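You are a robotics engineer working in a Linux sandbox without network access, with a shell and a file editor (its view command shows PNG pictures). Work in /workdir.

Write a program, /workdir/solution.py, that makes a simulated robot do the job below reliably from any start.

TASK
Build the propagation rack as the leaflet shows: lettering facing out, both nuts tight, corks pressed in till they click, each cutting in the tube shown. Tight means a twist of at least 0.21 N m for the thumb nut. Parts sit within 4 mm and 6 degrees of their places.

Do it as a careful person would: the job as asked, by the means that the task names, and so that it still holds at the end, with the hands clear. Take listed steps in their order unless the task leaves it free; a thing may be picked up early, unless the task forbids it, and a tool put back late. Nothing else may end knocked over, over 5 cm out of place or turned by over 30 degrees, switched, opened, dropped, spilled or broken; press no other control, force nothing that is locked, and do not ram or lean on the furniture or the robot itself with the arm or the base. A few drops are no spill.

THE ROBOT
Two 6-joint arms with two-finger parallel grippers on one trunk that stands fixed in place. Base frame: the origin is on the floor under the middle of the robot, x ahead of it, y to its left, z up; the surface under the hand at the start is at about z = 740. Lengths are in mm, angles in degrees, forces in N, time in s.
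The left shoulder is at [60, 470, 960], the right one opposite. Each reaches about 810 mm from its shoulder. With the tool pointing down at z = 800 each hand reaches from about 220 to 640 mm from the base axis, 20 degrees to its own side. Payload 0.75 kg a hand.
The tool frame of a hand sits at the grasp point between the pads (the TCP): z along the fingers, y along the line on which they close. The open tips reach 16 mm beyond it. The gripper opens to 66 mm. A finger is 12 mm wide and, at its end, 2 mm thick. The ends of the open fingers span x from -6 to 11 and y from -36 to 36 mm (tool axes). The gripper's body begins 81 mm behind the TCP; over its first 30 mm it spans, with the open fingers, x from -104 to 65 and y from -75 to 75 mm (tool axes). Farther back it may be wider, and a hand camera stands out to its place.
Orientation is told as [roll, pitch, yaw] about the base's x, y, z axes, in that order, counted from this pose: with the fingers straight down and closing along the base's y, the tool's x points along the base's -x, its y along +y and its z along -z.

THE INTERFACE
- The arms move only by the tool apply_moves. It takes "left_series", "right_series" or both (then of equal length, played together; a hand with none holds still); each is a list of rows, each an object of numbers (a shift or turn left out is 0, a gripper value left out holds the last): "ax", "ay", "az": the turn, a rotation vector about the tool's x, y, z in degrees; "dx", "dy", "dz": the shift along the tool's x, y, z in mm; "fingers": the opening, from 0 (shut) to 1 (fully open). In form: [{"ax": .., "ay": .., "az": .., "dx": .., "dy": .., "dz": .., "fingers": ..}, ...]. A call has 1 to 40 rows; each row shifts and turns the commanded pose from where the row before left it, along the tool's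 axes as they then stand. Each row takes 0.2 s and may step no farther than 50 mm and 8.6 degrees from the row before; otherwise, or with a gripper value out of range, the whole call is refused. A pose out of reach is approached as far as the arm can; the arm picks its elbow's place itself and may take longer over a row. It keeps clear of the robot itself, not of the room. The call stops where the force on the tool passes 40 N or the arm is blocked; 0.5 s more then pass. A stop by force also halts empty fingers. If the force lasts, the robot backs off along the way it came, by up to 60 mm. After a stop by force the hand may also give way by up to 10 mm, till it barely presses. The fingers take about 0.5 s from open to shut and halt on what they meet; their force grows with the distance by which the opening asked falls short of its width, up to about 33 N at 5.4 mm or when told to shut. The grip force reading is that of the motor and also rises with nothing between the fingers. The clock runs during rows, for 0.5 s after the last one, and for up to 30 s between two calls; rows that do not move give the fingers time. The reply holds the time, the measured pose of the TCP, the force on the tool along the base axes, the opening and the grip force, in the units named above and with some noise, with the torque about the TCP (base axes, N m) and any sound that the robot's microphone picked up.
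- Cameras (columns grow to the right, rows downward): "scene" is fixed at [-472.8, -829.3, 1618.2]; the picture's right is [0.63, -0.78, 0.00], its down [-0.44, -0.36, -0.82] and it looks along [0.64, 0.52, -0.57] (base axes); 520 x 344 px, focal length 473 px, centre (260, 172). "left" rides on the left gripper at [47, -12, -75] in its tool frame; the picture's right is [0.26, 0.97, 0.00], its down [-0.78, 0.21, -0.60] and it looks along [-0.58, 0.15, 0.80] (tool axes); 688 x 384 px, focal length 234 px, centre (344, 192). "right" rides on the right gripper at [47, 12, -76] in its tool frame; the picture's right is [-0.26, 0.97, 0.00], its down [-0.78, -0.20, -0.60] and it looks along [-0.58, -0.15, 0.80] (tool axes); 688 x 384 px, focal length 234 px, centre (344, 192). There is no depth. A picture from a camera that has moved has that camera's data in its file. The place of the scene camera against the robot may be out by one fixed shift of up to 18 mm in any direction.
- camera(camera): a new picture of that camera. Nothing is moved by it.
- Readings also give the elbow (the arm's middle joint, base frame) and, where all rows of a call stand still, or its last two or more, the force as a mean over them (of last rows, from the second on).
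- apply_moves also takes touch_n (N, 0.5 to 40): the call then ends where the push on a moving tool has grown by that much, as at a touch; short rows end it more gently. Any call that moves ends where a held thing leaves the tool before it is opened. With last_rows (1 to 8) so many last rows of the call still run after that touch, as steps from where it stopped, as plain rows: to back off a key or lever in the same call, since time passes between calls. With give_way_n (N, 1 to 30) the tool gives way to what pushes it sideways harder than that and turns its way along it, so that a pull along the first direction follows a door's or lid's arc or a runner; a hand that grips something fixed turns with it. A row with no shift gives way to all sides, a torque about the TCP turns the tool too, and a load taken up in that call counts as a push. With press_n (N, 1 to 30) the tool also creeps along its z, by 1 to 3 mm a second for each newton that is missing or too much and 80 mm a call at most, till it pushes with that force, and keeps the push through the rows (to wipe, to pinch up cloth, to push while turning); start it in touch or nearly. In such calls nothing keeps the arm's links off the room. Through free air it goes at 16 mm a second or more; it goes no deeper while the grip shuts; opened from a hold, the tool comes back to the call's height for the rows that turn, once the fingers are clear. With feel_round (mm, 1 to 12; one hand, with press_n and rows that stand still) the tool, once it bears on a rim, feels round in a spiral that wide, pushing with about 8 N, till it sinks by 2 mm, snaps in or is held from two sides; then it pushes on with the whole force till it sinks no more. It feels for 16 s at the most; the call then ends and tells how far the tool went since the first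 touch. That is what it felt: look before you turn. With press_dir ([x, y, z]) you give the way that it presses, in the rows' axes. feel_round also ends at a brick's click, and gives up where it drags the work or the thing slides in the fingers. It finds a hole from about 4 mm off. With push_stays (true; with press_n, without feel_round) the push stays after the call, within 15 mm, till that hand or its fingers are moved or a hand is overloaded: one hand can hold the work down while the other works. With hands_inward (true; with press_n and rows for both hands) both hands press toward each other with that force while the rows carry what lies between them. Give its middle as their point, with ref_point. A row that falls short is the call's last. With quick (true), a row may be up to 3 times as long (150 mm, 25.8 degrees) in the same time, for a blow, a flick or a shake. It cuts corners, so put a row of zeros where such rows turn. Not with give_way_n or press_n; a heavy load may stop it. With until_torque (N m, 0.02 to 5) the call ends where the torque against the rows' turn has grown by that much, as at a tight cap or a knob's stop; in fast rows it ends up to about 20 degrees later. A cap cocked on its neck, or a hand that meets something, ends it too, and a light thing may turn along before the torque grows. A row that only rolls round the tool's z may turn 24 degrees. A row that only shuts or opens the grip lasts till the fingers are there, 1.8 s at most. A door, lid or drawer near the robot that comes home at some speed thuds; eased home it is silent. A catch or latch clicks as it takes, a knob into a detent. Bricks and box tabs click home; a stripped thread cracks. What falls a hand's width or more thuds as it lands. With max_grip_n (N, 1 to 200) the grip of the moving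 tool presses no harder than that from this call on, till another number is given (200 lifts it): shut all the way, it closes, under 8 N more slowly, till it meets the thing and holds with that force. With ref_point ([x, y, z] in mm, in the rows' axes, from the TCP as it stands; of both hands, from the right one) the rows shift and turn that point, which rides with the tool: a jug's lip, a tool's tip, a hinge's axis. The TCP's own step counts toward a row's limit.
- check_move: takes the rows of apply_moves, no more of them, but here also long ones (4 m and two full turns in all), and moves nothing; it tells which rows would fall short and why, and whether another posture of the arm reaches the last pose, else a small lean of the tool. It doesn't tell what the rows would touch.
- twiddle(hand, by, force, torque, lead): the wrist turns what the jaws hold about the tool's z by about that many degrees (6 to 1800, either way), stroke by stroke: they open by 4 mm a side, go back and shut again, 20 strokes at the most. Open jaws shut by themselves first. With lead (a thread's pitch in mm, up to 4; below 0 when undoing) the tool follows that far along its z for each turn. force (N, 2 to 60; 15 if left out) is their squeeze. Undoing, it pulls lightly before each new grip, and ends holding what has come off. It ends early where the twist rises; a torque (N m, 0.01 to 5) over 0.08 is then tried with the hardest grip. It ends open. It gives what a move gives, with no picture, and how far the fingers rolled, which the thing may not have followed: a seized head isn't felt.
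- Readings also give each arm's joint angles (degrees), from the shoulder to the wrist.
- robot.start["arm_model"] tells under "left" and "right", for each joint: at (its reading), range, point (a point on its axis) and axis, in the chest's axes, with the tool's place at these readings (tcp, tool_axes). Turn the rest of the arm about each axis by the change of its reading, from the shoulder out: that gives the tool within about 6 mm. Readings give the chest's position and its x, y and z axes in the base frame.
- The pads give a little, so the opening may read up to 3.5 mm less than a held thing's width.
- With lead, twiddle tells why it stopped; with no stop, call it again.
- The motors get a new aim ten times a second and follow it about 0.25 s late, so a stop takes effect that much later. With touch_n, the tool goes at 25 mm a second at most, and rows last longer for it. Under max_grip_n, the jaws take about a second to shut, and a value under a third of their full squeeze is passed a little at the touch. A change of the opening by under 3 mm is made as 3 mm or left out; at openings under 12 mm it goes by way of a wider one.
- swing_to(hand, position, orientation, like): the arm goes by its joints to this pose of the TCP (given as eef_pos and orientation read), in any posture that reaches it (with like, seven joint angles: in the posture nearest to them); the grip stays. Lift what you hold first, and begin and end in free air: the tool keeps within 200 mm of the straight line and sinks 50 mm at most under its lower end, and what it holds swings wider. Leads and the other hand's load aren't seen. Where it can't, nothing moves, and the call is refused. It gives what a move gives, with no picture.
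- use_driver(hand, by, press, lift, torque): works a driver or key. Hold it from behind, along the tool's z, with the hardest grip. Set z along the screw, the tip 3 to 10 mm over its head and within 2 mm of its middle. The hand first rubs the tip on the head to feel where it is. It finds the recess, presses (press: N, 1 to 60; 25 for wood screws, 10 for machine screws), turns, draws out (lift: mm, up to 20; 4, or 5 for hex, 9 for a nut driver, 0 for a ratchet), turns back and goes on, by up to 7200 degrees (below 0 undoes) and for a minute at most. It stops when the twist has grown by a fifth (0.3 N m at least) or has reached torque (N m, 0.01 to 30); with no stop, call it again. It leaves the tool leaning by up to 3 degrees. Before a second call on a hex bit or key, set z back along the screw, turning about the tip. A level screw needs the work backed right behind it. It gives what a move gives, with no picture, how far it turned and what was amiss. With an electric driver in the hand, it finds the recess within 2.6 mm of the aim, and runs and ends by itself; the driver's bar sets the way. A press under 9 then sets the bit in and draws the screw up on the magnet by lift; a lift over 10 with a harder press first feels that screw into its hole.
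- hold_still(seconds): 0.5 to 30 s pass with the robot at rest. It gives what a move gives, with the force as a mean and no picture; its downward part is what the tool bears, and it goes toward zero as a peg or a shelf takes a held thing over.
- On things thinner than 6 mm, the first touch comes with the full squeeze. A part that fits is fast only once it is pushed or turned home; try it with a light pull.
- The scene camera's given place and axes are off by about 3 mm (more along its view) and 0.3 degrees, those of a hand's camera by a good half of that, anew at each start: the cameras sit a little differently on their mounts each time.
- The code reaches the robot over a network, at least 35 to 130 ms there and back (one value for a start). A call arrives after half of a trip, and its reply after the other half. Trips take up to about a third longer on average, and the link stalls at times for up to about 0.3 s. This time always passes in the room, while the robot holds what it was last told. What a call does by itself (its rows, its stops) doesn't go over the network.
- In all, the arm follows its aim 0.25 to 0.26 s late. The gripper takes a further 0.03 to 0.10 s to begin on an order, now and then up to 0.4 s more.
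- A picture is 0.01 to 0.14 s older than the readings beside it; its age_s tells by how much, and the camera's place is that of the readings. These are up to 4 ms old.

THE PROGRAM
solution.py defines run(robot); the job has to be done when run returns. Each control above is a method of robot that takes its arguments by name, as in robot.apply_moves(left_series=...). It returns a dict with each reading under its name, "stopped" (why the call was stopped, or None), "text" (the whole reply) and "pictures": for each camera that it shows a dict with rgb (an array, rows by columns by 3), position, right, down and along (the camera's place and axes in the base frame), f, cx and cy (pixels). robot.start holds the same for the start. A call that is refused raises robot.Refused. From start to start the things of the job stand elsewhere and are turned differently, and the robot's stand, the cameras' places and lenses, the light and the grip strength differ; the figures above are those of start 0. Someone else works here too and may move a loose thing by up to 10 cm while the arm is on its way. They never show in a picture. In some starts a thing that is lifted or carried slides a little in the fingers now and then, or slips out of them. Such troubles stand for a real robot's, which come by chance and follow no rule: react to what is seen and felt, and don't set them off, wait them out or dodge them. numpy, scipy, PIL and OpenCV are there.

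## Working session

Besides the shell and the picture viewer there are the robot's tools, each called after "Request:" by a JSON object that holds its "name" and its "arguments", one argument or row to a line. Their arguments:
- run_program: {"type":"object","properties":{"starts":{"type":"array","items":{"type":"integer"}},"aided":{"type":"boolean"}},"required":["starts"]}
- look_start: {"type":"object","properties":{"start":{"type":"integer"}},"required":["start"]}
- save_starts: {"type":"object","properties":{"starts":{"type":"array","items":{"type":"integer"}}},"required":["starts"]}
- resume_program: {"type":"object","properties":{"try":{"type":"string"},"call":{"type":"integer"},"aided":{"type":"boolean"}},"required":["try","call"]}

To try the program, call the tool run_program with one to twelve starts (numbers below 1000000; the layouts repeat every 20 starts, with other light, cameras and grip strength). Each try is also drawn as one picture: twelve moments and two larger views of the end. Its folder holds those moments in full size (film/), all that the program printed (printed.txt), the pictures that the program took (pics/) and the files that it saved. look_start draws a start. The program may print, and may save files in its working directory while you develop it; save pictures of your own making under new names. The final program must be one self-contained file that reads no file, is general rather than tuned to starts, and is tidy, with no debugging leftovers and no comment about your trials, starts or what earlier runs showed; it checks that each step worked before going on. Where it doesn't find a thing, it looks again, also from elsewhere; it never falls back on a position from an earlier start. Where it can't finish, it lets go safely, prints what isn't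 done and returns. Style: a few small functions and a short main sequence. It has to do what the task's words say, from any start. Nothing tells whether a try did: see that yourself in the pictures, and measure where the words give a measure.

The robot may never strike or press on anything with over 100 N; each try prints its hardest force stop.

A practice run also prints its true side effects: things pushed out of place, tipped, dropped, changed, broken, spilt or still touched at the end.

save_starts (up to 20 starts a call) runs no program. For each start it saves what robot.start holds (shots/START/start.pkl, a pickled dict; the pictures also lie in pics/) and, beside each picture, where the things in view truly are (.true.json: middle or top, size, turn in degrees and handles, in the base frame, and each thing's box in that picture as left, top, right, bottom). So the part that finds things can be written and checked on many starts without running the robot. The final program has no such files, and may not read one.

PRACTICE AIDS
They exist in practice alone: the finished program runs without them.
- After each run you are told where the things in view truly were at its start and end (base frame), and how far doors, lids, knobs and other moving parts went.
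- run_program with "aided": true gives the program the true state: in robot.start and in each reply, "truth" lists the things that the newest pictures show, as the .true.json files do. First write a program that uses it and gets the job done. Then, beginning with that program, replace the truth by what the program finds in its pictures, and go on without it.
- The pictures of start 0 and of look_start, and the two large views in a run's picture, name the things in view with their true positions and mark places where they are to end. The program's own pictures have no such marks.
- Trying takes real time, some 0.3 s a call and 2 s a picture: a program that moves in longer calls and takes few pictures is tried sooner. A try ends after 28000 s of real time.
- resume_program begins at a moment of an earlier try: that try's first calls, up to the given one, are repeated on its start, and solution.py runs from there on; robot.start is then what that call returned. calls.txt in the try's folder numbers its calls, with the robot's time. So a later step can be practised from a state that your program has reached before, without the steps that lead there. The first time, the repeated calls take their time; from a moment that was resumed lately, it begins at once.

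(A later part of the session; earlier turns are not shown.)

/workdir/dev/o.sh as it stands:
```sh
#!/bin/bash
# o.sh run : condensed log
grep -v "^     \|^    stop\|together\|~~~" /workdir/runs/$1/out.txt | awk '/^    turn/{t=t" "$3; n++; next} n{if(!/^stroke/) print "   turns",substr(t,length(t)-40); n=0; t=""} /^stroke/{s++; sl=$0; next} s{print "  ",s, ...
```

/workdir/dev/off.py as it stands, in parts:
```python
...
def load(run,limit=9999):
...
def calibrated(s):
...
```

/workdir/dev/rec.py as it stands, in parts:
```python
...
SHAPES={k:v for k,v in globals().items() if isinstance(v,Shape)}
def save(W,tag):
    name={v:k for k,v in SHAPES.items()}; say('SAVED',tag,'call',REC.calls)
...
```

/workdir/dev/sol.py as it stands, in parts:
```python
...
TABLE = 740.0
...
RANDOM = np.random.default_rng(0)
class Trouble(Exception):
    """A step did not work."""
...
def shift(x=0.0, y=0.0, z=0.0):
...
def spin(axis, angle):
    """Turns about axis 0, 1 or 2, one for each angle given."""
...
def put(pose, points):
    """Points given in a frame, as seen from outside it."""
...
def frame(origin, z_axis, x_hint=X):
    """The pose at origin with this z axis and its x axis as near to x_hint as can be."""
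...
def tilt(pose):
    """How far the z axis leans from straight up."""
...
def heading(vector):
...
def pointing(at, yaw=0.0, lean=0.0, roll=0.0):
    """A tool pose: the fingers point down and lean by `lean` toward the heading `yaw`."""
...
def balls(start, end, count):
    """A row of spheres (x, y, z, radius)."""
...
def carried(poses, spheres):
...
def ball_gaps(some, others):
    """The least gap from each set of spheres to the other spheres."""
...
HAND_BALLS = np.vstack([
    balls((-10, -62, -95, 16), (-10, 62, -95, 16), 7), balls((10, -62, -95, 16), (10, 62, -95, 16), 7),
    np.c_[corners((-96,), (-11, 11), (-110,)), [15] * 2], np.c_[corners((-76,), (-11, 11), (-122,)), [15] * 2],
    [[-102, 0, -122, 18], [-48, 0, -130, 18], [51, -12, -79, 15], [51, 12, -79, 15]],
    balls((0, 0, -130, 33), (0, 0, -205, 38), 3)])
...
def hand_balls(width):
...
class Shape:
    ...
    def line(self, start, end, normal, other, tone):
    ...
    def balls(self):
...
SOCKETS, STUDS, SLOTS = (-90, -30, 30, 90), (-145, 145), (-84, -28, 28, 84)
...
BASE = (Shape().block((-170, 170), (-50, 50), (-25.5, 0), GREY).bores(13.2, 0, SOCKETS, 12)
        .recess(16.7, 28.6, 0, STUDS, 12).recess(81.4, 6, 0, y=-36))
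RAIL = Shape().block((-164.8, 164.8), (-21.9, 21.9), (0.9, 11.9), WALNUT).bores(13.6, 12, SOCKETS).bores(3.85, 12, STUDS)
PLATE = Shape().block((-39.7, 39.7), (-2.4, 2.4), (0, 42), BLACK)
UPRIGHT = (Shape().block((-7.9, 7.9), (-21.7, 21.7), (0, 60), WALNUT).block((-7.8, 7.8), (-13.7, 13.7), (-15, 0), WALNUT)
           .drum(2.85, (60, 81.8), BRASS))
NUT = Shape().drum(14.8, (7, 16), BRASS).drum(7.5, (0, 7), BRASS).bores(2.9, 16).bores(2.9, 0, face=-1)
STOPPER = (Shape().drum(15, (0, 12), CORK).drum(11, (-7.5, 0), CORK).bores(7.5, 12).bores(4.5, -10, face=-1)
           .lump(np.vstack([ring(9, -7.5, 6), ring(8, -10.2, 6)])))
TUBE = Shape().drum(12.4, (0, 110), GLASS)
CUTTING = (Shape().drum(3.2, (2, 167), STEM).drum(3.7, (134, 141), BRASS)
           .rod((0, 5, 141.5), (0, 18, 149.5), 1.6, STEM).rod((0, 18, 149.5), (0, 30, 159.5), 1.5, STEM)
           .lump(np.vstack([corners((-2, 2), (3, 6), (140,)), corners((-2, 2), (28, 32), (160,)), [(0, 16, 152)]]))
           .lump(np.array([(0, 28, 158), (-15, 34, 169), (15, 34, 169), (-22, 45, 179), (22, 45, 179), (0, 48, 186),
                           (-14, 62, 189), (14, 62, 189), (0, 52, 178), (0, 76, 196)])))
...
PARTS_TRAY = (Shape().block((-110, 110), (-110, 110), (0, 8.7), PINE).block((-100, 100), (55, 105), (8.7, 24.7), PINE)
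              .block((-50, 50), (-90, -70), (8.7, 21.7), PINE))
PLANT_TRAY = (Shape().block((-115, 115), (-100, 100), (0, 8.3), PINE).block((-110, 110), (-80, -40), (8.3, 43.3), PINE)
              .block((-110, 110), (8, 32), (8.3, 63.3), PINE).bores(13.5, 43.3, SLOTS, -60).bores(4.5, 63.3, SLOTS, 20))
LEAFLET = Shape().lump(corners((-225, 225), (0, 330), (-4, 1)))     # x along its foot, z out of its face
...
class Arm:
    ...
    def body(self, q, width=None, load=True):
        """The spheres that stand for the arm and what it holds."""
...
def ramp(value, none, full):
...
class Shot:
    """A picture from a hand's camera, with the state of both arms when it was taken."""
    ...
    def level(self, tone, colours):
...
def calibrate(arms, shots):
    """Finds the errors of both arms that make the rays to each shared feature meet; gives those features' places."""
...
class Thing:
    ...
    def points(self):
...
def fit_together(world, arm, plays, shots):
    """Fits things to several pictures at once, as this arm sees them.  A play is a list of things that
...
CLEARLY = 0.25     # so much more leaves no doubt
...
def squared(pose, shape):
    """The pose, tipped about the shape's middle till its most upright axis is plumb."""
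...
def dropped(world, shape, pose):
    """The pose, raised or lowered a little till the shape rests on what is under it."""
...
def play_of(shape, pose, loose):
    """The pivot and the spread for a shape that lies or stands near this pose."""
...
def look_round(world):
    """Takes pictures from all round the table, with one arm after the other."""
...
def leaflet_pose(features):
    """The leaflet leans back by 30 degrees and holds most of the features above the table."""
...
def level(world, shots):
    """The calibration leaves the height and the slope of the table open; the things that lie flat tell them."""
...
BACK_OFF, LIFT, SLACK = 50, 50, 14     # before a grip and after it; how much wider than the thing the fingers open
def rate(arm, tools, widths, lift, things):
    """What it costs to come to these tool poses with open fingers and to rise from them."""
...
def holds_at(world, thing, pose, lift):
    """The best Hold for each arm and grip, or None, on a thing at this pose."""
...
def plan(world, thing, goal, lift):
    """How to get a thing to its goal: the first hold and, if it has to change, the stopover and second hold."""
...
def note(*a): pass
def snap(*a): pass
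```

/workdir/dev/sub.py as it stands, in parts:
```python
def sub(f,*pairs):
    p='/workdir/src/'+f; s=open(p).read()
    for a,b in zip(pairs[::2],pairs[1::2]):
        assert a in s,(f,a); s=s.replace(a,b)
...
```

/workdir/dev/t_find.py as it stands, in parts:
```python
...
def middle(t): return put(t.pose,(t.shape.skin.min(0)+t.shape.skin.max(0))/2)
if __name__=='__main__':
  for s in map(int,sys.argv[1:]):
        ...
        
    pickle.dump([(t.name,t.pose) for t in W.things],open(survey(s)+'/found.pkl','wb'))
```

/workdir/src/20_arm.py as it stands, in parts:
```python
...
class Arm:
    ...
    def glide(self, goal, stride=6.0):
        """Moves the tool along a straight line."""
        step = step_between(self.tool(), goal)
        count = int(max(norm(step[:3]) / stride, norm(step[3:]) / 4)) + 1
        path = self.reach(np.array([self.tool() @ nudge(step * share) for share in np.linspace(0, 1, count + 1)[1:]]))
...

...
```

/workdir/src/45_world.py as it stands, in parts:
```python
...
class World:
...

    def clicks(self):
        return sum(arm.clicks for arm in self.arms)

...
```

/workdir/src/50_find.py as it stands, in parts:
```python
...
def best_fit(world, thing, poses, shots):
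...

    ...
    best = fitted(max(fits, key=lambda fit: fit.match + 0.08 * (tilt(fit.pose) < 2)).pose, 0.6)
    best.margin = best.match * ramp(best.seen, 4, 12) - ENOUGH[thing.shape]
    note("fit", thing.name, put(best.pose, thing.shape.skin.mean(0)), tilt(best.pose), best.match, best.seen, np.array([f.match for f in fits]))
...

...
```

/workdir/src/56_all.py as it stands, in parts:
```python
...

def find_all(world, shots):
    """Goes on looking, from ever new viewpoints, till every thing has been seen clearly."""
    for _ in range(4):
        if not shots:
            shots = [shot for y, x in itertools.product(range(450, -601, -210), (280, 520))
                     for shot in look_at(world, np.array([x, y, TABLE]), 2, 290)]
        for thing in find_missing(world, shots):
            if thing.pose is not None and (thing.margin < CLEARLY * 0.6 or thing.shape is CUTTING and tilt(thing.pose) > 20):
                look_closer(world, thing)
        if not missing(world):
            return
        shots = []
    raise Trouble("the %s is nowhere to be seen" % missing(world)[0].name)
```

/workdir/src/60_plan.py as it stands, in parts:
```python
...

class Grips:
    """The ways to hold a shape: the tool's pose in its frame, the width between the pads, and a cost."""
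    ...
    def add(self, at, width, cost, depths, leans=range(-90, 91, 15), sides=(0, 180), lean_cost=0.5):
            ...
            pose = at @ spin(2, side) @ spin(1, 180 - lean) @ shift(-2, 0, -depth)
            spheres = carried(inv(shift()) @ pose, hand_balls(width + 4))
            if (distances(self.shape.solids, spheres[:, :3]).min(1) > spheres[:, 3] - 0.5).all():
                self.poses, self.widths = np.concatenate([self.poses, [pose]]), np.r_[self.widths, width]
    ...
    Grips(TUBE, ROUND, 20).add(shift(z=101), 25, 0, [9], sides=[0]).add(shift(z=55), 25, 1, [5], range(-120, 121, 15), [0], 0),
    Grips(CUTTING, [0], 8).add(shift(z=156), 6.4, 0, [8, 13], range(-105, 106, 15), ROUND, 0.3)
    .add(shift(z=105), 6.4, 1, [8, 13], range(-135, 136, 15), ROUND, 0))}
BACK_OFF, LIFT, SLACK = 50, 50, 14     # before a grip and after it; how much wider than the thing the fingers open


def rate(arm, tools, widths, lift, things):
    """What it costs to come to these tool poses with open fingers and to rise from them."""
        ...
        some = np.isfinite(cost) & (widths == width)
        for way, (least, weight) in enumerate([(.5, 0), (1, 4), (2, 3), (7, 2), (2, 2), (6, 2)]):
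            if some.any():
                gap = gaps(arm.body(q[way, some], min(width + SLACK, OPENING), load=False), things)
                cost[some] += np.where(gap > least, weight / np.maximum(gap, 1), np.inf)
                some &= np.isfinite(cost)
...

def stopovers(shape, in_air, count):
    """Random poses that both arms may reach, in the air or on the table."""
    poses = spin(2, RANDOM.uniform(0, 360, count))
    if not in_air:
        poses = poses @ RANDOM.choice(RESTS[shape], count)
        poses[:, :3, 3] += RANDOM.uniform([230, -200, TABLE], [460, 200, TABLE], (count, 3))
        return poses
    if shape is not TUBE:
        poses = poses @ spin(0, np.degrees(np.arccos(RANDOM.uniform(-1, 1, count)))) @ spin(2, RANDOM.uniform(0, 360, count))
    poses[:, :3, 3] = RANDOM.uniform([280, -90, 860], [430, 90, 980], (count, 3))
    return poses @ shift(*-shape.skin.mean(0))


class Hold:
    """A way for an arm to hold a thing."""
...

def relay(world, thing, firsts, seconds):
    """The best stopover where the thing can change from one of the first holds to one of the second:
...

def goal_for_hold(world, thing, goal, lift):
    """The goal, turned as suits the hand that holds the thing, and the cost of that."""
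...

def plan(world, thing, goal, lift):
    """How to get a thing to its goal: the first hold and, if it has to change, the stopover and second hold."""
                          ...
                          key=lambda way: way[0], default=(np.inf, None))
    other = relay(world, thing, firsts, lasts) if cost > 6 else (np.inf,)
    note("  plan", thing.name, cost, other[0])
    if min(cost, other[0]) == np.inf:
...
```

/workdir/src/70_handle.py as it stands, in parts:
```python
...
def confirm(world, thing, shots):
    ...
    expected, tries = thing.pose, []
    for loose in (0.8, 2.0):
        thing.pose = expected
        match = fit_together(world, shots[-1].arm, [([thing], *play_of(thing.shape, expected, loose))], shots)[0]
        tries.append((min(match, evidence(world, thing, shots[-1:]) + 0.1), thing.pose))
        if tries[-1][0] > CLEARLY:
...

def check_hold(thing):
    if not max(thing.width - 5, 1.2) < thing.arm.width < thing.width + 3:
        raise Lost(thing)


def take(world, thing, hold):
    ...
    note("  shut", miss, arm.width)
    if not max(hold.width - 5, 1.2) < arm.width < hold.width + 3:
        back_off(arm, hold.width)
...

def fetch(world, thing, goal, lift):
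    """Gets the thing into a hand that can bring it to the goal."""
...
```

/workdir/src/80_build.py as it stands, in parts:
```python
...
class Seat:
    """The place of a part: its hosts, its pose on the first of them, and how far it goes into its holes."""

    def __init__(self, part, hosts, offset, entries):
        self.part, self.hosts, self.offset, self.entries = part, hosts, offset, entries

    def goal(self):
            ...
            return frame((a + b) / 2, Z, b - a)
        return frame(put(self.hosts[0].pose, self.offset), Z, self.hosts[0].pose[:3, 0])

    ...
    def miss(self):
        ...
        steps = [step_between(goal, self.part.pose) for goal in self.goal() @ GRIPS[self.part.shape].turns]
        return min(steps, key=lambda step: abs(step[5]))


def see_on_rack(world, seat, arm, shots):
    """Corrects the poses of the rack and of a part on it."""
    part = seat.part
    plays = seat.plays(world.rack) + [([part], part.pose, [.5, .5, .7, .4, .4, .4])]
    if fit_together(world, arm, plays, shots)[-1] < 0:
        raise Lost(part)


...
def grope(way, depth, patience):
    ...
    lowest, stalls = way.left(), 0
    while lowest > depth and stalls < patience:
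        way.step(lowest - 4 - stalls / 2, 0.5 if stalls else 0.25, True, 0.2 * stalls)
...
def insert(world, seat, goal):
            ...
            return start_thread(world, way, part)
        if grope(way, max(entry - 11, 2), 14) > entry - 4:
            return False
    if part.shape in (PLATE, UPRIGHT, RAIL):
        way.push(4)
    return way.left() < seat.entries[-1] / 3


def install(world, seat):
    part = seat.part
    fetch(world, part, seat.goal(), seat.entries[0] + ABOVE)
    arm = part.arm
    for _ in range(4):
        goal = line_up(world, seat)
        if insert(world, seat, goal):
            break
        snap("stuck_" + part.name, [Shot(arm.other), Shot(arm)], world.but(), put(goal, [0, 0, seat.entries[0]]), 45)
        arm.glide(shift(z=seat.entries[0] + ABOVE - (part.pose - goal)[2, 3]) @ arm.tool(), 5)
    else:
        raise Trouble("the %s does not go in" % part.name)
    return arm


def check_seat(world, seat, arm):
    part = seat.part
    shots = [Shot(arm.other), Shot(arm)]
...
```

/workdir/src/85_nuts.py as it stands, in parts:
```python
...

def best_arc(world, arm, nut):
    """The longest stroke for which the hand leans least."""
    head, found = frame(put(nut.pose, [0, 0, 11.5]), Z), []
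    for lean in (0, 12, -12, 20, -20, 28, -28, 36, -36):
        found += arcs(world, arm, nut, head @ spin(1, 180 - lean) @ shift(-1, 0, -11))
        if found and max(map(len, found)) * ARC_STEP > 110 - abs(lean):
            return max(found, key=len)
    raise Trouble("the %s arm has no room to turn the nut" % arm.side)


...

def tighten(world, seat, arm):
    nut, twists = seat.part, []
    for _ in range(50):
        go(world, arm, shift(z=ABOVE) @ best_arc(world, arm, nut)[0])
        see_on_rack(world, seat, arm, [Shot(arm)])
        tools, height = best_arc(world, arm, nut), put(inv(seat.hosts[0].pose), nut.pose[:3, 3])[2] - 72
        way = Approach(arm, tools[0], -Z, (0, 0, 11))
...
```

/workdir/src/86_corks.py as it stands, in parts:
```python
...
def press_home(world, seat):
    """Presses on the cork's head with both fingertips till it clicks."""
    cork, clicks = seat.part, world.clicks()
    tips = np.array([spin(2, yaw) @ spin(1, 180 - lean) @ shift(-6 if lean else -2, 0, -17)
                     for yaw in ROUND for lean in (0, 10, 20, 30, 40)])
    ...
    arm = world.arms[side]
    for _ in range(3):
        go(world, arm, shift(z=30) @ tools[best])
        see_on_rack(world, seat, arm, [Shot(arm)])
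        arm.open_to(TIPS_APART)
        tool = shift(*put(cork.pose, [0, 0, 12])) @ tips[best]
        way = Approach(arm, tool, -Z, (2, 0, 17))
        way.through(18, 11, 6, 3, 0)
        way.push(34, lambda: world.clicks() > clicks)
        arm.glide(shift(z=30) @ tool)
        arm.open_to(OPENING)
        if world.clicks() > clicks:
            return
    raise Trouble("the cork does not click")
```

```bash
cd /workdir/dev; export OMP_NUM_THREADS=1 OPENBLAS_NUM_THREADS=1; python3 - <<'E'
from sub import sub
sub('80_build.py','''    """The place of a part: its hosts, its pose on the first of them, and how far it goes into its holes."""

    def __init__(self, part, hosts, offset, entries):
        self.part, self.hosts, self.offset, self.entries = part, hosts, offset, entries
''','''    """The place of a part: its hosts, its offset on the first of them, and how far above that it enters holes."""

    def __init__(self, part, base, hosts, offset, entries):
        self.part, self.base, self.hosts, self.offset, self.entries = part, base, hosts, offset, entries
        self.clicks = 0
''','Z, self.hosts[0].pose[:3, 0])','Z, self.base.pose[:3, 0])',
'''        return min(steps, key=lambda step: abs(step[5]))
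''','''        return min(steps, key=lambda step: abs(step[5]))

    def filled(self):
        """Whether the part is in its place; a nut moves down its stud, and a cutting leans in its tube."""
        shifts, turns = {NUT: ((3, 3, 9), (8, 8, 180)), CUTTING: ((13, 13, 8), (9, 9, 25)), TUBE: ((4, 4, 4), (5, 5, 180)),
                         STOPPER: ((4, 4, 4), (8, 8, 180))}.get(self.part.shape, ((3.5, 3.5, 3.5), (5, 5, 5)))
        return self.part.pose is not None and (abs(self.miss()) < shifts + turns).all()
''','''    plays = seat.plays(world.rack) + [([part], part.pose, [.5, .5, .7, .4, .4, .4])]
    if fit_together(world, arm, plays, shots)[-1] < 0:
        raise Lost(part)
''','''    own = ((part.pose @ shift(z=118), [.7, .7, 1, 2.5, 2.5, 3]) if part.shape is CUTTING
           else (part.pose, [.5, .5, .7, .5, .5, .5]))
    match = fit_together(world, arm, seat.plays(world.rack) + [([part], *own)], shots)[-1]
    note("  on rack", part.name, seat.miss())
    if match < 0 or not seat.filled():
        snap("amiss_" + part.name, shots, world.but(), part.points().mean(0), 60)
        raise Lost(part)
''','''    while lowest > depth and stalls < patience:''','''    while lowest > depth and stalls < (patience if lowest > 2.5 else 2):''',
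'''        if grope(way, max(entry - 11, 2), 14) > entry - 4:
            return False
    if part.shape in (PLATE, UPRIGHT, RAIL):
        way.push(4)
    return way.left() < seat.entries[-1] / 3
''','''        if grope(way, entry - 11 if entry > 30 else -1, 14) > entry - 4:
            return False
    return way.left() < 4.5
''')
s=open('../src/80_build.py').read()
s=s[:s.index('def install')]+'''def install(world, seat):
    """Fetches the part, puts it in its place and looks whether it stays there."""
    part, height = seat.part, seat.entries[0] + ABOVE
    fetch(world, part, seat.goal(), height)
    arm, seat.clicks = part.arm, world.clicks()
    goal = line_up(world, seat)
    if not insert(world, seat, goal):
        snap("stuck_" + part.name, [Shot(arm.other), Shot(arm)], world.but(), put(goal, [0, 0, seat.entries[0]]), 45)
        arm.glide(shift(z=height - (part.pose - goal)[2, 3]) @ arm.tool(), 5)
        raise Trouble("the %s does not go in" % part.name)
    let_go(part)
    part.pose = seat.goal() @ spin(2, heading(inv(seat.goal())[:3, :3] @ part.pose[:3, 0]))
    world.rack.append(part)
    shots = [Shot(arm.other), Shot(arm)]
    see_on_rack(world, seat, arm, shots)
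    snap("seated_" + part.name, shots, world.but(), put(part.pose, [0, 0, part.shape.skin[:, 2].min() + seat.entries[0]]), 45)
'''
open('../src/80_build.py','w').write(s)
sub('85_nuts.py','''def best_arc(world, arm, nut):
    """The longest stroke for which the hand leans least."""
    head, found = frame(put(nut.pose, [0, 0, 11.5]), Z), []
    for lean in (0, 12, -12, 20, -20, 28, -28, 36, -36):
        found += arcs(world, arm, nut, head @ spin(1, 180 - lean) @ shift(-1, 0, -11))
        if found and max(map(len, found)) * ARC_STEP > 110 - abs(lean):
            return max(found, key=len)
    raise Trouble("the %s arm has no room to turn the nut" % arm.side)
''','''def best_arc(world, arms, nut):
    """The arm and its longest stroke for which the hand leans least."""
    head, found = frame(put(nut.pose, [0, 0, 11.5]), Z), []
    for lean in (0, 12, -12, 20, -20, 28, -28, 36, -36):
        found += [(arm, tools) for arm in arms for tools in arcs(world, arm, nut, head @ spin(1, 180 - lean) @ shift(-1, 0, -11))]
        best = max(found, key=lambda way: len(way[1]) - 3 * np.nanmean(strain(way[0].solve(way[1]))), default=None)
        if best and len(best[1]) * ARC_STEP > 110 - abs(lean):
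            return best
    raise Trouble("there is no room to turn the nut")
''','''def tighten(world, seat, arm):
    nut, twists = seat.part, []
    for _ in range(50):
        go(world, arm, shift(z=ABOVE) @ best_arc(world, arm, nut)[0])
        see_on_rack(world, seat, arm, [Shot(arm)])
        tools, height = best_arc(world, arm, nut), put''','''def tighten(world, seat):
    nut, twists = seat.part, []
    arm = best_arc(world, world.arms, nut)[0]
    park(world, arm.other)
    arm.open_to(30 + SLACK)
    for _ in range(50):
        go(world, arm, shift(z=ABOVE) @ best_arc(world, [arm], nut)[1][0])
        see_on_rack(world, seat, arm, [Shot(arm)])
        tools, height = best_arc(world, [arm], nut)[1], put''')
sub('86_corks.py','''    cork, clicks = seat.part, world.clicks()
''','''    cork = seat.part
''','''    for _ in range(3):
        go(world, arm, shift(z=30) @ tools[best])
        see_on_rack(world, seat, arm, [Shot(arm)])
        arm.open_to(TIPS_APART)
        tool = shift(*put(cork.pose, [0, 0, 12])) @ tips[best]
        way = Approach(arm, tool, -Z, (2, 0, 17))
        way.through(18, 11, 6, 3, 0)
        way.push(34, lambda: world.clicks() > clicks)
        arm.glide(shift(z=30) @ tool)
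        arm.open_to(OPENING)
        if world.clicks() > clicks:
            return
    raise Trouble("the cork does not click")''','''    go(world, arm, shift(z=30) @ tools[best])
    arm.open_to(OPENING)
    see_on_rack(world, seat, arm, [Shot(arm)])
    arm.open_to(TIPS_APART)
    tool = shift(*put(cork.pose, [0, 0, 12])) @ tips[best]
    way = Approach(arm, tool, -Z, (2, 0, 17))
    way.through(18, 11, 6, 3, 0)
    way.push(35, lambda: world.clicks() > seat.clicks)
    arm.glide(shift(z=30) @ tool)
    if world.clicks() == seat.clicks:
        raise Trouble("the cork does not click")''')
sub('20_arm.py','''        """Moves the tool along a straight line."""
''','''        """Moves the tool along a straight line."""
        self.take_bearings()
''')
sub('70_handle.py','''    for loose in (0.8, 2.0):
        thing.pose = expected
        match = fit_together(world, shots[-1].arm, [([thing], *play_of(thing.shape, expected, loose))], shots)[0]
''','''    plumb = [(squared(expected, thing.shape), 0.8)] if thing.shape in (NUT, STOPPER) and 2 < tilt(expected) < 20 else []
    for thing.pose, loose in plumb + [(expected, 0.8), (expected, 2.0)]:
        match = fit_together(world, shots[-1].arm, [([thing], *play_of(thing.shape, thing.pose, loose))], shots)[0]
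''','''def check_hold(thing):
    if not max(thing.width - 5, 1.2) < thing.arm.width < thing.width + 3:
        raise Lost(thing)
''','''def holding(arm, width):
    return max(width - 5, 1.2) < arm.width < width + 3


def check_hold(thing):
    if not holding(thing.arm, thing.width):
        raise Lost(thing)
''','if not max(hold.width - 5, 1.2) < arm.width < hold.width + 3:','if not holding(arm, hold.width):')
E
cat > ../src/90_main.py <<'E'
# ---------------------------------------------------------------- the job

PARTS = [("base", BASE, 1), ("parts tray", PARTS_TRAY, 1), ("plant tray", PLANT_TRAY, 1), ("name plate", PLATE, 1),
         ("upright", UPRIGHT, 2), ("rail", RAIL, 1), ("thumb nut", NUT, 2), ("tube", TUBE, 4), ("cork", STOPPER, 4),
         *[(name, CUTTING, 1) for name in LEAVES]]


def survey(world):
    """Calibrates the arms and finds every thing."""
    shots = look_round(world)
    world.add("leaflet", LEAFLET, leaflet_pose(calibrate(world.arms, shots)))
    for name, shape, count in PARTS:
        for _ in range(count):
            world.add(name, shape)
    world.rack = world.of(BASE)
    found = find_missing(world, shots)
    level(world, shots)
    find_all(world, found)
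    note("FOUND", "".join("\n   %s %s %.0f %.2f" % (t.name, t.points().mean(0).round(), tilt(t.pose), t.margin) for t in world.things[2:]))


def steps_of_leaflet(world):
    """All seats, in the leaflet's order.  Within a step, the arm that brings the parts begins at its far end."""
    base, plate, rail = world.of(BASE) + world.of(PLATE) + world.of(RAIL)
    way = -1 if base.pose[1, 0] > 0 else 1      # through the base's holes from the robot's left to its right
    uprights, nuts, tubes, corks = [sorted(world.of(shape), key=lambda part: -part.pose[1, 3]) for shape in (UPRIGHT, NUT, TUBE, STOPPER)]
    return ([Seat(plate, base, [base], (0, -36, -16), [16])]
            + [Seat(upright, base, [base], (x, 12, 0), [15]) for upright, x in zip(uprights, STUDS[::way])][::-1]
            + [Seat(rail, base, uprights, None, [22])]
            + [Seat(nut, base, [upright], (0, 0, 78), [4]) for nut, upright in zip(nuts, uprights)]
            + [Seat(tube, base, [base], (x, 12, -15), [87, 15]) for tube, x in zip(tubes, SOCKETS[::way])]
            + [Seat(cork, base, [tube], (0, 0, 111), [10.3]) for cork, tube in zip(corks, tubes)][::-1]
            + [Seat(cutting, base, [cork], (0, 0, -111), [123, 12]) for cutting, cork in zip(world.of(CUTTING)[::way], corks)])


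def get_clear(world):
    """After trouble: notes what has fallen from a hand, and draws both hands back from whatever they are near."""
    fallen = []
    for arm in world.arms:
        thing = arm.held
        if thing and not holding(arm, thing.width):
            thing.rest, thing.arm, arm.held = shift(z=TABLE - thing.points()[:, 2].min()) @ thing.pose, None, None
            fallen.append(thing)
        if room_for(arm, arm.q, world.but(*fallen)) < 4:
            if not arm.held:
                arm.open_to(arm.width + SLACK / 2)
            arm.glide((shift(z=30) @ arm.tool() if arm.held else arm.tool() @ shift(z=-30)), 4)
    return fallen


def recover(world, seat, trouble):
    """Finds again what was moved or dropped."""
    lost = get_clear(world)
    if isinstance(trouble, Lost) and not trouble.thing.arm:
        lost.append(trouble.thing)
    for thing in set(lost):
        look_closer(world, thing)
    find_all(world, [])
    if seat.part in world.rack and not seat.filled():
        world.rack.remove(seat.part)


def build(world, seat):
    """Does one step, and tries again after trouble."""
    trouble = None
    for _ in range(8):
        try:
            if trouble:
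                recover(world, seat, trouble)
            if seat.part not in world.rack:
                install(world, seat)
            if seat.part.shape is NUT:
                tighten(world, seat)
            if seat.part.shape is STOPPER and world.clicks() == seat.clicks:
                press_home(world, seat)
            return
        except (Trouble, world.robot.Refused) as error:
            trouble = error
            note("TROUBLE", seat.part.name, trouble)
    raise trouble


def clear_hands(world):
    """Lays down what a hand still holds and parks both arms."""
    get_clear(world)
    for arm in world.arms:
        if arm.held:
            lay_aside(world, arm.held)
    for arm in world.arms:
        park(world, arm)


def run(robot):
    world, to_do = World(robot), None
    try:
        survey(world)
        to_do = steps_of_leaflet(world)
        while to_do:
            note("STEP", to_do[0].part.name)
            build(world, to_do[0])
            to_do.pop(0)
    except (Trouble, robot.Refused) as trouble:
        print("Stopped, as %s. Not done: %s." % (trouble, ", ".join(seat.part.name for seat in to_do) if to_do else "all steps"))
    try:
        clear_hands(world)
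    except (Trouble, robot.Refused) as trouble:
        print("The hands are not clear: %s." % trouble)
E
python3 - <<'E'
from sub import sub
sub('45_world.py','''    def clicks(self):''','''    def of(self, shape):
        return [thing for thing in self.things if thing.shape is shape]

    def clicks(self):''')
sub('56_all.py','''def find_all(world, shots):
    """Goes on looking, from ever new viewpoints, till every thing has been seen clearly."""
    for _ in range(4):
        if not shots:
            shots = [shot for y, x in itertools.product(range(450, -601, -210), (280, 520))
                     for shot in look_at(world, np.array([x, y, TABLE]), 2, 290)]
        for thing in find_missing(world, shots):
            if thing.pose is not None and (thing.margin < CLEARLY * 0.6 or thing.shape is CUTTING and tilt(thing.pose) > 20):
                look_closer(world, thing)
        if not missing(world):
            return
        shots = []
    raise Trouble("the %s is nowhere to be seen" % missing(world)[0].name)
''','''def find_all(world, found):
    """Makes sure of the things just found from afar, and looks all over the table for those still missing."""
    for rounds_left in (2, 1, 0):
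        doubtful = [thing.pose for thing in found if thing.margin < CLEARLY * 0.6 or thing.shape is CUTTING and tilt(thing.pose) > 20]
        for pose in doubtful:
            look_closer(world, next(thing for thing in found if thing.pose is pose))
        if not missing(world):
            return
        if rounds_left:
            found = find_missing(world, [shot for y, x in itertools.product(range(450, -601, -210), (280, 520))
                                         for shot in look_at(world, np.array([x, y, TABLE]), 2, 290)], top=110)
    raise Trouble("the %s is nowhere to be seen" % missing(world)[0].name)
''','next(thing for thing in found if thing.pose is pose)','next(thing for thing in world.things if thing.pose is pose)')
sub('70_handle.py','''def fetch(''','''def lay_aside(world, thing):
    """Puts a thing down on a free spot of the table, the same way up as it is held."""
    poses = spin(2, RANDOM.uniform(0, 360, 600)) @ shift(*-thing.points().mean(0)) @ thing.pose
    poses[:, :3, 3] += RANDOM.uniform([220, -500, 0], [600, 500, 0], (600, 3))
    poses[:, 2, 3] += TABLE + 1 - put(poses[0], thing.shape.skin)[:, 2].min()
    cost = rate(thing.arm, poses @ inv(thing.grip), np.full(600, thing.width), LIFT, world.but(thing))
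    room = gaps(carried(poses + shift(z=12) - shift(), thing.shape.balls()), world.but(thing))
    put_down(world, thing, poses[(cost + 99 * (room < 10)).argmin()])


def fetch(''')
E
cat > t_plan.py <<'E'
from t_find import *
sol.note=lambda *a:LOG.append(a)
def setup(s):
    arms,shots,truth=calibrated(s); W=world_of(arms); W.add('leaflet',LEAFLET)
    for t,(n,p) in zip(W.things,pickle.load(open(survey(s)+'/found.pkl','rb'))): t.pose=p
    for a,sg in zip(arms,(1,-1)): a.errors*=0; a.q=a.solve(pointing((280,sg*430,1070))); a.width=66
    W.rack=W.of(BASE); return W
if __name__=='__main__':
  for s in map(int,sys.argv[1:]):
    W=setup(s); out=[]; t0=time.process_time()
    for seat in steps_of_leaflet(W):
        LOG=[]; p=seat.part; goal=seat.goal()
        try:
            first,stop,second=plan(W,p,goal,seat.entries[0]+ABOVE); _,_,c,o=LOG[-1][:4]
            if second is not None: out.append('%s:%s%s%s%.0f'%(p.name[:5],first.arm.side[0],'_' if put(stop,p.shape.skin)[:,2].min()<745 else '^',second.arm.side[0],o))
            elif c>6: out.append('%s:%s%.0f'%(p.name[:5],first.arm.side[0],c))
        except Trouble as e: out.append(p.name.upper()+'!')
        p.pose=goal; W.rack.append(p)
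        if p.shape is NUT:
            try: a,t=best_arc(W,W.arms,p); lean=tilt(t[0]@spin(0,180)); (lean>1 or len(t)<60) and out.append('arc:%s%d/%.0f'%(a.side[0],len(t)*4,lean))
            except Trouble: out.append('ARC!')
    print(s,round(time.process_time()-t0),*out,flush=True)
E
cd ..; python3 dev/build.py -; cd dev; (python3 t_plan.py 0 1 2 3 4 5 6 7 8 9 > /tmp/a.txt 2>&1 &  python3 t_plan.py 10 11 12 13 14 15 16 17 18 19 > /tmp/b.txt 2>&1; wait); cat /tmp/a.txt /tmp/b.txt
```

```text
1991 lines
0 10 uprig:l_r3 arc:r120/12
1 12 uprig:l_r3 nut:l_r4 arc:r112/0 green:r^l7
2 8 arc:l108/12 GREEN CUTTING!
3 12 uprig:l_r4 UPRIGHT! nut:l_r4 arc:r116/12
4 12 uprig:l_r3 UPRIGHT! nut:l_r4 pink :r^l6 purpl:r^l7
5 12 uprig:l_r3 nut:l_r4 arc:r156/12 cork:l^r10
6 11 uprig:l_r3 nut:l_r4 arc:r108/12 WHITE CUTTING!
7 11 uprig:l_r3 nut:l_r4
8 12 uprig:l_r3 nut:l_r4 pink :r^l7 WHITE CUTTING! purpl:r^l7
9 10 uprig:l_r3 UPRIGHT! nut:l_r4 arc:r124/0 GREEN CUTTING!
10 12 uprig:l_r2 nut:l_r4
11 12 PLATE! uprig:l_r3 arc:l164/12 nut:l_r4 cork:l7 PURPLE CUTTING! GREEN CUTTING!
12 11 uprig:l_r3 nut:l_r4 WHITE CUTTING!
13 13 uprig:l_r3 uprig:l^r7 nut:l_r4 arc:r116/12 WHITE CUTTING!
14 12 uprig:l_r3 nut:l_r4 cork:l7 GREEN CUTTING!
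15 10 uprig:l_r3 UPRIGHT! arc:l124/0 nut:l_r4 arc:r188/0
16 11 uprig:l_r3 arc:l104/28 nut:l_r4
17 11 uprig:l_r3 UPRIGHT! nut:l_r4 green:r^l6
18 11 uprig:l_r3 nut:l_r4
19 12 uprig:l_r3 uprig:l^r6 nut:l_r4 arc:r116/0 cork:l^r8
```

```bash
cd /workdir/dev; export OMP_NUM_THREADS=1 OPENBLAS_NUM_THREADS=1; cat > t_plan2.py <<'E'
from t_plan import *
import t_plan
sol.note=lambda *a:0
def cnt(hs): return [(sum(1 for h in hs if h and h.arm.side==sd),round(min([h.cost for h in hs if h and h.arm.side==sd]+[99]),1)) for sd in('left','right')]
for s,names in [(2,'green'),(3,'upright'),(4,'upright'),(6,'white'),(8,'white'),(9,'upright green'),(11,'plate purple green'),(12,'white'),(13,'white'),(14,'green'),(15,'upright'),(17,'upright')]:
    W=setup(s)
    for seat in steps_of_leaflet(W):
        p=seat.part; goal=seat.goal()
        if p.name.split()[0] in names and (p.shape is not UPRIGHT or tilt(p.pose)>20):
            f=holds_at(W,p,p.pose,LIFT); l=holds_at(W,p,goal,seat.entries[0]+ABOVE)
            print(s,p.name,'at',p.pose[:3,3].round(),'z',p.pose[:3,2].round(2),'y',p.pose[:3,1].round(2),'goal',goal[:3,3].round(),round(heading(goal[:3,1])),'first',cnt(f),'last',cnt(l))
        p.pose=goal; W.rack.append(p)
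E
python3 t_plan2.py
```

```text
2 green cutting at [ 499. -329.  747.] z [ 0.05 -0.    1.  ] y [ 1.    0.04 -0.05] goal [566. 106. 751.] -22 first [(0, 99), (429, np.float64(0.6))] last [(145, np.float64(1.0)), (6, np.float64(3.0))]
3 upright at [556. 390. 748.] z [ 1.   -0.07 -0.  ] y [ 0.07  1.   -0.01] goal [455. 106. 767.] 6 first [(4, np.float64(2.0)), (0, 99)] last [(48, np.float64(0.6)), (4, np.float64(2.6))]
4 upright at [597. 429. 752.] z [ 0.89 -0.43  0.18] y [-0.43 -0.9  -0.03] goal [507. 184. 768.] 2 first [(19, np.float64(1.8)), (0, 99)] last [(50, np.float64(0.6)), (0, 99)]
6 white cutting at [ 410. -574.  742.] z [0.87 0.48 0.01] y [-0.43  0.77  0.48] goal [457. -69. 752.] 8 first [(0, 99), (0, 99)] last [(53, np.float64(1.5)), (188, np.float64(0.7))]
8 white cutting at [ 454. -648.  739.] z [0.39 0.92 0.02] y [-0.72  0.29  0.63] goal [411. -86. 751.] -3 first [(0, 99), (0, 99)] last [(62, np.float64(1.3)), (248, np.float64(0.6))]
9 upright at [561. 393. 761.] z [0.99 0.04 0.14] y [-0.14 -0.01  0.99] goal [506. 118. 766.] -7 first [(7, np.float64(1.2)), (0, 99)] last [(52, np.float64(0.7)), (0, 99)]
9 green cutting at [ 217. -351.  743.] z [ 0.59  0.81 -0.  ] y [ 0.73 -0.53  0.42] goal [500.  63. 751.] -7 first [(0, 99), (0, 99)] last [(168, np.float64(0.7)), (49, np.float64(1.4))]
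11 plate at [385. 255. 748.] z [-0.01 -0.    1.  ] y [1.   0.   0.01] goal [557. -64. 751.] -178 first [(48, np.float64(0.8)), (0, 99)] last [(0, 99), (7, np.float64(1.9))]
11 purple cutting at [ 488. -386.  747.] z [ 0.06 -0.    1.  ] y [ 1.   -0.   -0.06] goal [507.  24. 752.] -178 first [(0, 99), (426, np.float64(0.5))] last [(51, np.float64(1.0)), (11, np.float64(1.4))]
11 green cutting at [ 404. -273.  755.] z [-0.68 -0.73 -0.07] y [ 0.61 -0.62  0.5 ] goal [ 511. -156.  752.] -178 first [(0, 99), (6, np.float64(1.9))] last [(0, 99), (101, np.float64(0.9))]
12 white cutting at [ 374. -503.  738.] z [ 0.97 -0.25  0.02] y [0.2  0.83 0.51] goal [482. -43. 751.] 8 first [(0, 99), (0, 99)] last [(55, np.float64(1.5)), (144, np.float64(0.8))]
13 white cutting at [ 512. -541.  741.] z [-0.87 -0.49  0.01] y [-0.36  0.64  0.68] goal [ 431. -112.  751.] 4 first [(0, 99), (0, 99)] last [(41, np.float64(1.7)), (280, np.float64(0.6))]
14 green cutting at [ 754. -479.  740.] z [-0.18  0.98  0.01] y [-0.84 -0.16  0.52] goal [507. 123. 752.] 4 first [(0, 99), (0, 99)] last [(202, np.float64(0.7)), (20, np.float64(2.2))]
15 upright at [619. 380. 764.] z [ 1.   -0.02  0.03] y [-0.02  0.36  0.93] goal [525. 111. 767.] -3 first [(6, np.float64(1.5)), (0, 99)] last [(51, np.float64(0.8)), (0, 99)]
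17 upright at [604. 460. 748.] z [ 0.98  0.18 -0.  ] y [ 0.18 -0.98  0.01] goal [533. 179. 768.] -3 first [(11, np.float64(2.1)), (0, 99)] last [(50, np.float64(0.7)), (0, 99)]
```

```bash
cd /workdir/dev; export OMP_NUM_THREADS=1 OPENBLAS_NUM_THREADS=1; python3 - <<'E'
from sub import sub
sub('60_plan.py','''            spheres = carried(inv(shift()) @ pose, hand_balls(width + 4))
''','''            spheres = carried(pose, np.vstack([hand_balls(width + 4), hand_balls(width + SLACK)]))
''','''class Grips:''','''BACK_OFF, LIFT, SLACK = 50, 50, 14     # before a grip and after it; how much wider than the thing the fingers open


class Grips:''','''))}
BACK_OFF, LIFT, SLACK = 50, 50, 14     # before a grip and after it; how much wider than the thing the fingers open
''','''))}
''','.add(shift(z=156), 6.4, 0, [8, 13],','.add(shift(z=156), 6.4, 0, [8, 12, 14.5],','.add(shift(z=105), 6.4, 1, [8, 13],','.add(shift(z=105), 6.4, 1, [8, 12, 14.5],',
'[(.5, 0), (1, 4),','[(-1, 1), (1, 4),','''                cost[some] += np.where(gap > least, weight / np.maximum(gap, 1), np.inf)''',
'''                cost[some] += np.where(gap > least, weight * ramp(gap, 1, -1) if least < 0 else weight / np.maximum(gap, 1), np.inf)''')
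s=open('../src/60_plan.py').read()
a=s.index('def stopovers'); b=s.index('class Hold'); c=s.index('def relay'); d=s.index('def goal_for_hold'); e=s.index('def plan')
s=s[:a]+'''def stopovers(shape, in_air, count):
    """Random poses that both arms may reach, in the air or on the table."""
    poses = spin(2, RANDOM.uniform(0, 360, count))
    if not in_air:
        poses = poses @ RANDOM.choice(RESTS[shape], count) @ RANDOM.choice(GRIPS[shape].turns, count)
        poses[:, :3, 3] += RANDOM.uniform([230, -200, TABLE], [460, 200, TABLE], (count, 3))
        return poses
    if shape is not TUBE:
        poses = poses @ spin(0, np.degrees(np.arccos(RANDOM.uniform(-1, 1, count)))) @ spin(2, RANDOM.uniform(0, 360, count))
    poses[:, :3, 3] = RANDOM.uniform([280, -90, 860], [430, 90, 1000], (count, 3))
    return poses @ shift(*-shape.skin.mean(0))


'''+s[b:c]+'''def drawn(holds, count, turns):
    """Random picks of these holds, the cheaper ones more often, each turned at random about the thing's axis."""
    chance = np.exp(-np.array([hold.cost for hold in holds]) / 2)
    return [Hold(hold.arm, turn @ hold.tool, hold.width, hold.cost)
            for hold, turn in zip(RANDOM.choice(holds, count, p=chance / chance.sum()), RANDOM.choice(turns, count))]


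def crowding(bodies):
    """What it costs that two hands come so near in a handover; each body is given at its grip and drawn back."""
    gap = min(ball_gaps(bodies[0], bodies[1][0]).min(), ball_gaps(bodies[1], bodies[0][0]).min())
    return 25 / gap if gap > 9 else np.inf


def relay(world, thing, firsts, seconds, in_air):
    """The best stopover where the thing can change from one of the first holds to one of the second:
    its cost, the first hold, the thing's pose there and the second hold."""
    things, back = world.but(thing), np.array([shift(z=-z) for z in (0, 20, BACK_OFF)])
    pairs = list(zip(drawn(firsts, 700, [shift()]), drawn(seconds, 700, GRIPS[thing.shape].turns)))
    costs = np.array([first.cost + second.cost for first, second in pairs])
    if in_air:
        costs += [crowding([carried(hold.tool @ back, hand_balls(hold.width + SLACK)) for hold in pair]) for pair in pairs]
    best, count = (np.inf, None, None, None), 25000
    if np.isinf(costs).all():
        return best
    picks, poses = RANDOM.choice(np.flatnonzero(np.isfinite(costs)), count), stopovers(thing.shape, in_air, count)
    tools = poses @ np.array([[hold.tool for hold in side] for side in zip(*pairs)])[:, picks]
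    widths = np.array([[hold.width for hold in side] for side in zip(*pairs)])[:, picks]
    rough = costs[picks] + sum(strain(hold.arm.solve(tool)) for hold, tool in zip(pairs[0], tools))
    rough[put(tools, HAND_BALLS[:, :3])[..., 2].min((0, 2)) < TABLE + 22] = np.inf
    top = np.argsort(rough)[:min(500, np.isfinite(rough).sum())]
    if not len(top):
        return best
    room = [gaps(carried(shift(z=up) @ poses[top], thing.shape.balls()), things) for up in (10, 40)]
    cost = costs[picks[top]] + np.where((room[0] > (30 if in_air else 9)) & (room[1] > 20), 0, np.inf)
    for hold, tool, width in zip(pairs[0], tools, widths):
        cost += rate(hold.arm, tool[top], width[top], 0 if in_air else LIFT, things)
    for i, total in sorted(zip(top, cost), key=lambda way: way[1])[:60]:
        if total < best[0] and (not in_air or np.isfinite(crowding([
                hold.arm.body(hold.arm.solve(poses[i] @ hold.tool @ back), hold.width + SLACK, load=False) for hold in pairs[picks[i]]]))):
            best = total, pairs[picks[i]][0], poses[i], pairs[picks[i]][1]
    return best


def best_relay(world, thing, firsts, seconds):
    ways = [(np.inf, None, None, None)]
    for giver, taker, in_air in itertools.product(world.arms, world.arms, (False, True)):
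        sides = [[hold for hold in holds if hold and hold.arm is arm] for arm, holds in ((giver, firsts), (taker, seconds))]
        if all(sides) and (giver is not taker if in_air else thing.shape in RESTS):
            ways.append(relay(world, thing, *sides, in_air))
    return min(ways, key=lambda way: way[0])


'''+s[d:]
s=s.replace('''    other = relay(world, thing, firsts, lasts) if cost > 6 else (np.inf,)
''','''    other = best_relay(world, thing, firsts, lasts) if cost > 6 else (np.inf,)
    if min(cost, other[0]) == np.inf and any(lasts):
        grips = GRIPS[thing.shape]
        other = best_relay(world, thing, firsts, [Hold(arm, *grip) for arm in world.arms if any(hold and hold.arm is arm.other for hold in lasts)
                                                  for grip in zip(grips.poses, grips.widths, grips.costs)])
        note("  two relays")
''')
open('../src/60_plan.py','w').write(s)
sub('50_find.py','''    best.margin = best''','''    sunk = TABLE - put(best.pose, thing.shape.skin[:100])[:, 2].min()
    best.pose = shift(z=max(sunk, 0) * (thing.shape not in LIES_FLAT)) @ best.pose
    best.margin = best''')
s=open('t_plan.py').read()
s=s.replace("        LOG=[]; p=seat.part; goal=seat.goal()\n","        LOG=[]; p=seat.part; goal=seat.goal(); p.pose=shift(z=max(0,TABLE-put(p.pose,p.shape.skin[:100])[:,2].min()))@p.pose\n").replace("if second is not None: out.append('%s:%s%s%s%.0f'%(p.name[:5],","if second is not None: (o>4.5 or p.shape not in(NUT,UPRIGHT) or tilt(p.pose)>20) and out.append('%s:%s%s%s%.0f'%(p.name[:5]+'2'*(len(LOG)>1),")
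open('t_plan.py','w').write(s)
E
cd ..; python3 dev/build.py -; cd dev; (python3 t_plan.py 0 1 2 3 4 5 6 7 8 9 > /tmp/a.txt 2>&1 &  python3 t_plan.py 10 11 12 13 14 15 16 17 18 19 > /tmp/b.txt 2>&1; wait); cat /tmp/a.txt /tmp/b.txt
```

```text
2009 lines
0 11 arc:r120/12
1 14 arc:r112/0 GREEN CUTTING!
2 10 arc:l108/12 GREEN CUTTING!
3 13 uprig:l_l8 arc:r116/12
4 15 uprig:l_l7 PINK CUTTING! PURPLE CUTTING!
5 13 arc:r156/12 CORK!
6 14 arc:r108/12 WHITE CUTTING!
7 12
8 16 PINK CUTTING! WHITE CUTTING! PURPLE CUTTING!
9 14 UPRIGHT! arc:r124/0 GREEN CUTTING!
10 12
11 14 PLATE! arc:l164/12 PURPLE CUTTING! GREEN CUTTING!
12 14 WHITE CUTTING!
13 17 uprig2:l_l10 arc:r116/12 WHITE CUTTING!
14 11 cork:l6 GREEN CUTTING!
15 11 UPRIGHT! arc:l124/0 arc:r188/0
16 11 arc:l104/28
17 13 uprig:l_l7 GREEN CUTTING!
18 11
19 16 uprig2:l_l10 arc:r116/0 CORK!
```

```bash
cd /workdir/dev; export OMP_NUM_THREADS=1 OPENBLAS_NUM_THREADS=1; python3 - <<'E'
from sub import sub
sub('60_plan.py','(30 if in_air else 9)','(29 if in_air else 9)')
E
cd ..; python3 dev/build.py -; cd dev; (python3 t_plan.py 0 1 2 3 4 5 6 7 8 9 > /tmp/a.txt 2>&1 &  python3 t_plan.py 10 11 12 13 14 15 16 17 18 19 > /tmp/b.txt 2>&1; wait); cat /tmp/a.txt /tmp/b.txt
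```

```text
2009 lines
0 11 arc:r120/12
1 12 arc:r112/0 green:r^l7
2 9 arc:l108/12 green:r^l7
3 12 uprig:l_l8 arc:r116/12
4 13 uprig:l_l7 pink :r^l5 purpl:r^l6
5 12 arc:r156/12 cork:l^r9
6 12 arc:r108/12 white:r^l6
7 11
8 13 pink :r^l6 white:r^l6 purpl:r^l6
9 12 uprig2:l^r4 arc:r124/0 green:r^l7
10 11
11 12 plate:l^r6 arc:l164/12 purpl:r^l6 green2:r^l4
12 11 white:r^l6
13 13 uprig:l^r6 arc:r116/12 white:r^l7
14 11 cork:l6 GREEN CUTTING!
15 11 uprig2:l^r5 arc:l124/0 arc:r188/0
16 12 arc:l104/28
17 11 uprig:l_l7 green:r^l5
18 10
19 14 uprig:l^r6 arc:r116/0 cork:l^r7
```

```bash
cd /workdir/dev; export OMP_NUM_THREADS=1 OPENBLAS_NUM_THREADS=1; python3 - <<'E'
from sub import sub
s=open('rec.py').read()
s=s[:s.index('def save(W')]+'''def keep(W,todo):
    name={v:k for k,v in SHAPES.items()}; I=W.things.index; tag=19-len(todo); t=[r['time'] for n,k,r in REC.log if isinstance(r,dict) and 'time' in r][-1]
    pickle.dump(dict(things=[(t.name,name[t.shape],t.rest,t.arm and t.arm.side,t.grip,t.width,t.margin,t.colours) for t in W.things],rack=[I(t) for t in W.rack],
        seats=[(I(s.part),I(s.base),[I(h) for h in s.hosts],s.offset,s.entries) for s in todo],
        arms=[(a.errors,a.cast,a.mount,a.aim,a.sure_of_aim,a.shoulder) for a in W.arms]),open('state_%s.pkl'%tag,'wb'))
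    return 'state %d call %d t %.0f'%(tag,REC.calls+CALL0[0],t)
CALL0=[0]
def restore(robot,blob):
    import base64
    S=pickle.loads(base64.b64decode(blob)); robot.start=dict(robot.start); robot.start.setdefault('pictures',{})
    for s in('left','right'): robot.start['pictures'].setdefault(s,dict(position=[0,0,0],along=[0,0,1],right=[1,0,0]))
    robot.start.setdefault('arm_model',{s:{'point':[0,[0,0,0]]} for s in('left','right')})
    W=World(robot); W.things=T=[]
    for a,v in zip(W.arms,S['arms']): a.errors,a.cast,a.mount,a.aim,a.sure_of_aim,a.shoulder=v; a.read(robot.start)
    for n,sh,rest,side,grip,width,margin,colours in S['things']:
        t=W.add(n,SHAPES[sh],rest); t.grip,t.width,t.margin,t.colours=grip,width,margin,colours
        if side: t.arm=W.arms[side=='right']; t.arm.held=t
    W.rack=[T[i] for i in S['rack']]
    return W,[Seat(T[p],T[b],[T[h] for h in hs],o,e) for p,b,hs,o,e in S['seats']]
'''
open('rec.py','w').write(s)
sub('90_main.py','note("STEP", to_do[0].part.name)','note("STEP", to_do[0].part.name, keep(world, to_do))')
open('x_res.py','w').write('''def run(robot):
    CALL0[0]=CALL; W,todo=restore(robot,BLOB)
    for _ in range(STEPS):
        if todo:
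            note("STEP",todo[0].part.name,keep(W,todo)); build(W,todo[0]); todo.pop(0)
    clear_hands(W)
''')
open('res.sh','w').write('''#!/bin/bash
# res.sh RUN STATE [STEPS]: builds a resume from that state; prints the call number
cd /workdir; R=$(ls -d runs/$1*); C=$(grep -a "^STEP.* state $2 call" $R/out.txt | sed 's/.* call \\([0-9]*\\).*/\\1/')
python3 dev/blob.py $R/state_$2.pkl; echo "CALL=$C; STEPS=${3:-99}" >> dev/x_blob.py; python3 dev/build.py dev/x_blob.py dev/x_res.py; echo $R call $C
''')
E
chmod +x res.sh; cat blob.py o.sh; tail -c 50 x_blob.py | od -c | tail -3; cd ..; python3 dev/build.py -
```

```text
"""blob.py state.pkl -> dev/x_blob.py"""
import sys,base64
open('/workdir/dev/x_blob.py','w').write('BLOB=%r\n'%base64.b64encode(open(sys.argv[1],'rb').read()))
#!/bin/bash
# o.sh run : condensed log
grep -v "^     \|^    stop\|together\|~~~" /workdir/runs/$1/out.txt | awk '/^    turn/{t=t" "$3; n++; next} n{if(!/^stroke/) print "   turns",substr(t,length(t)-40); n=0; t=""} /^stroke/{s++; sl=$0; next} s{print "  ",s,"strokes, last",sl; s=0} /^   push/{l=$0; next} l{print l; l=""} {print}' | cut -c1-${2:-250}
0000040   P   5   R   0   l   G   J   0   l   G   V   1   L   g   =   =
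0000060   '  \n
0000062
2013 lines
```

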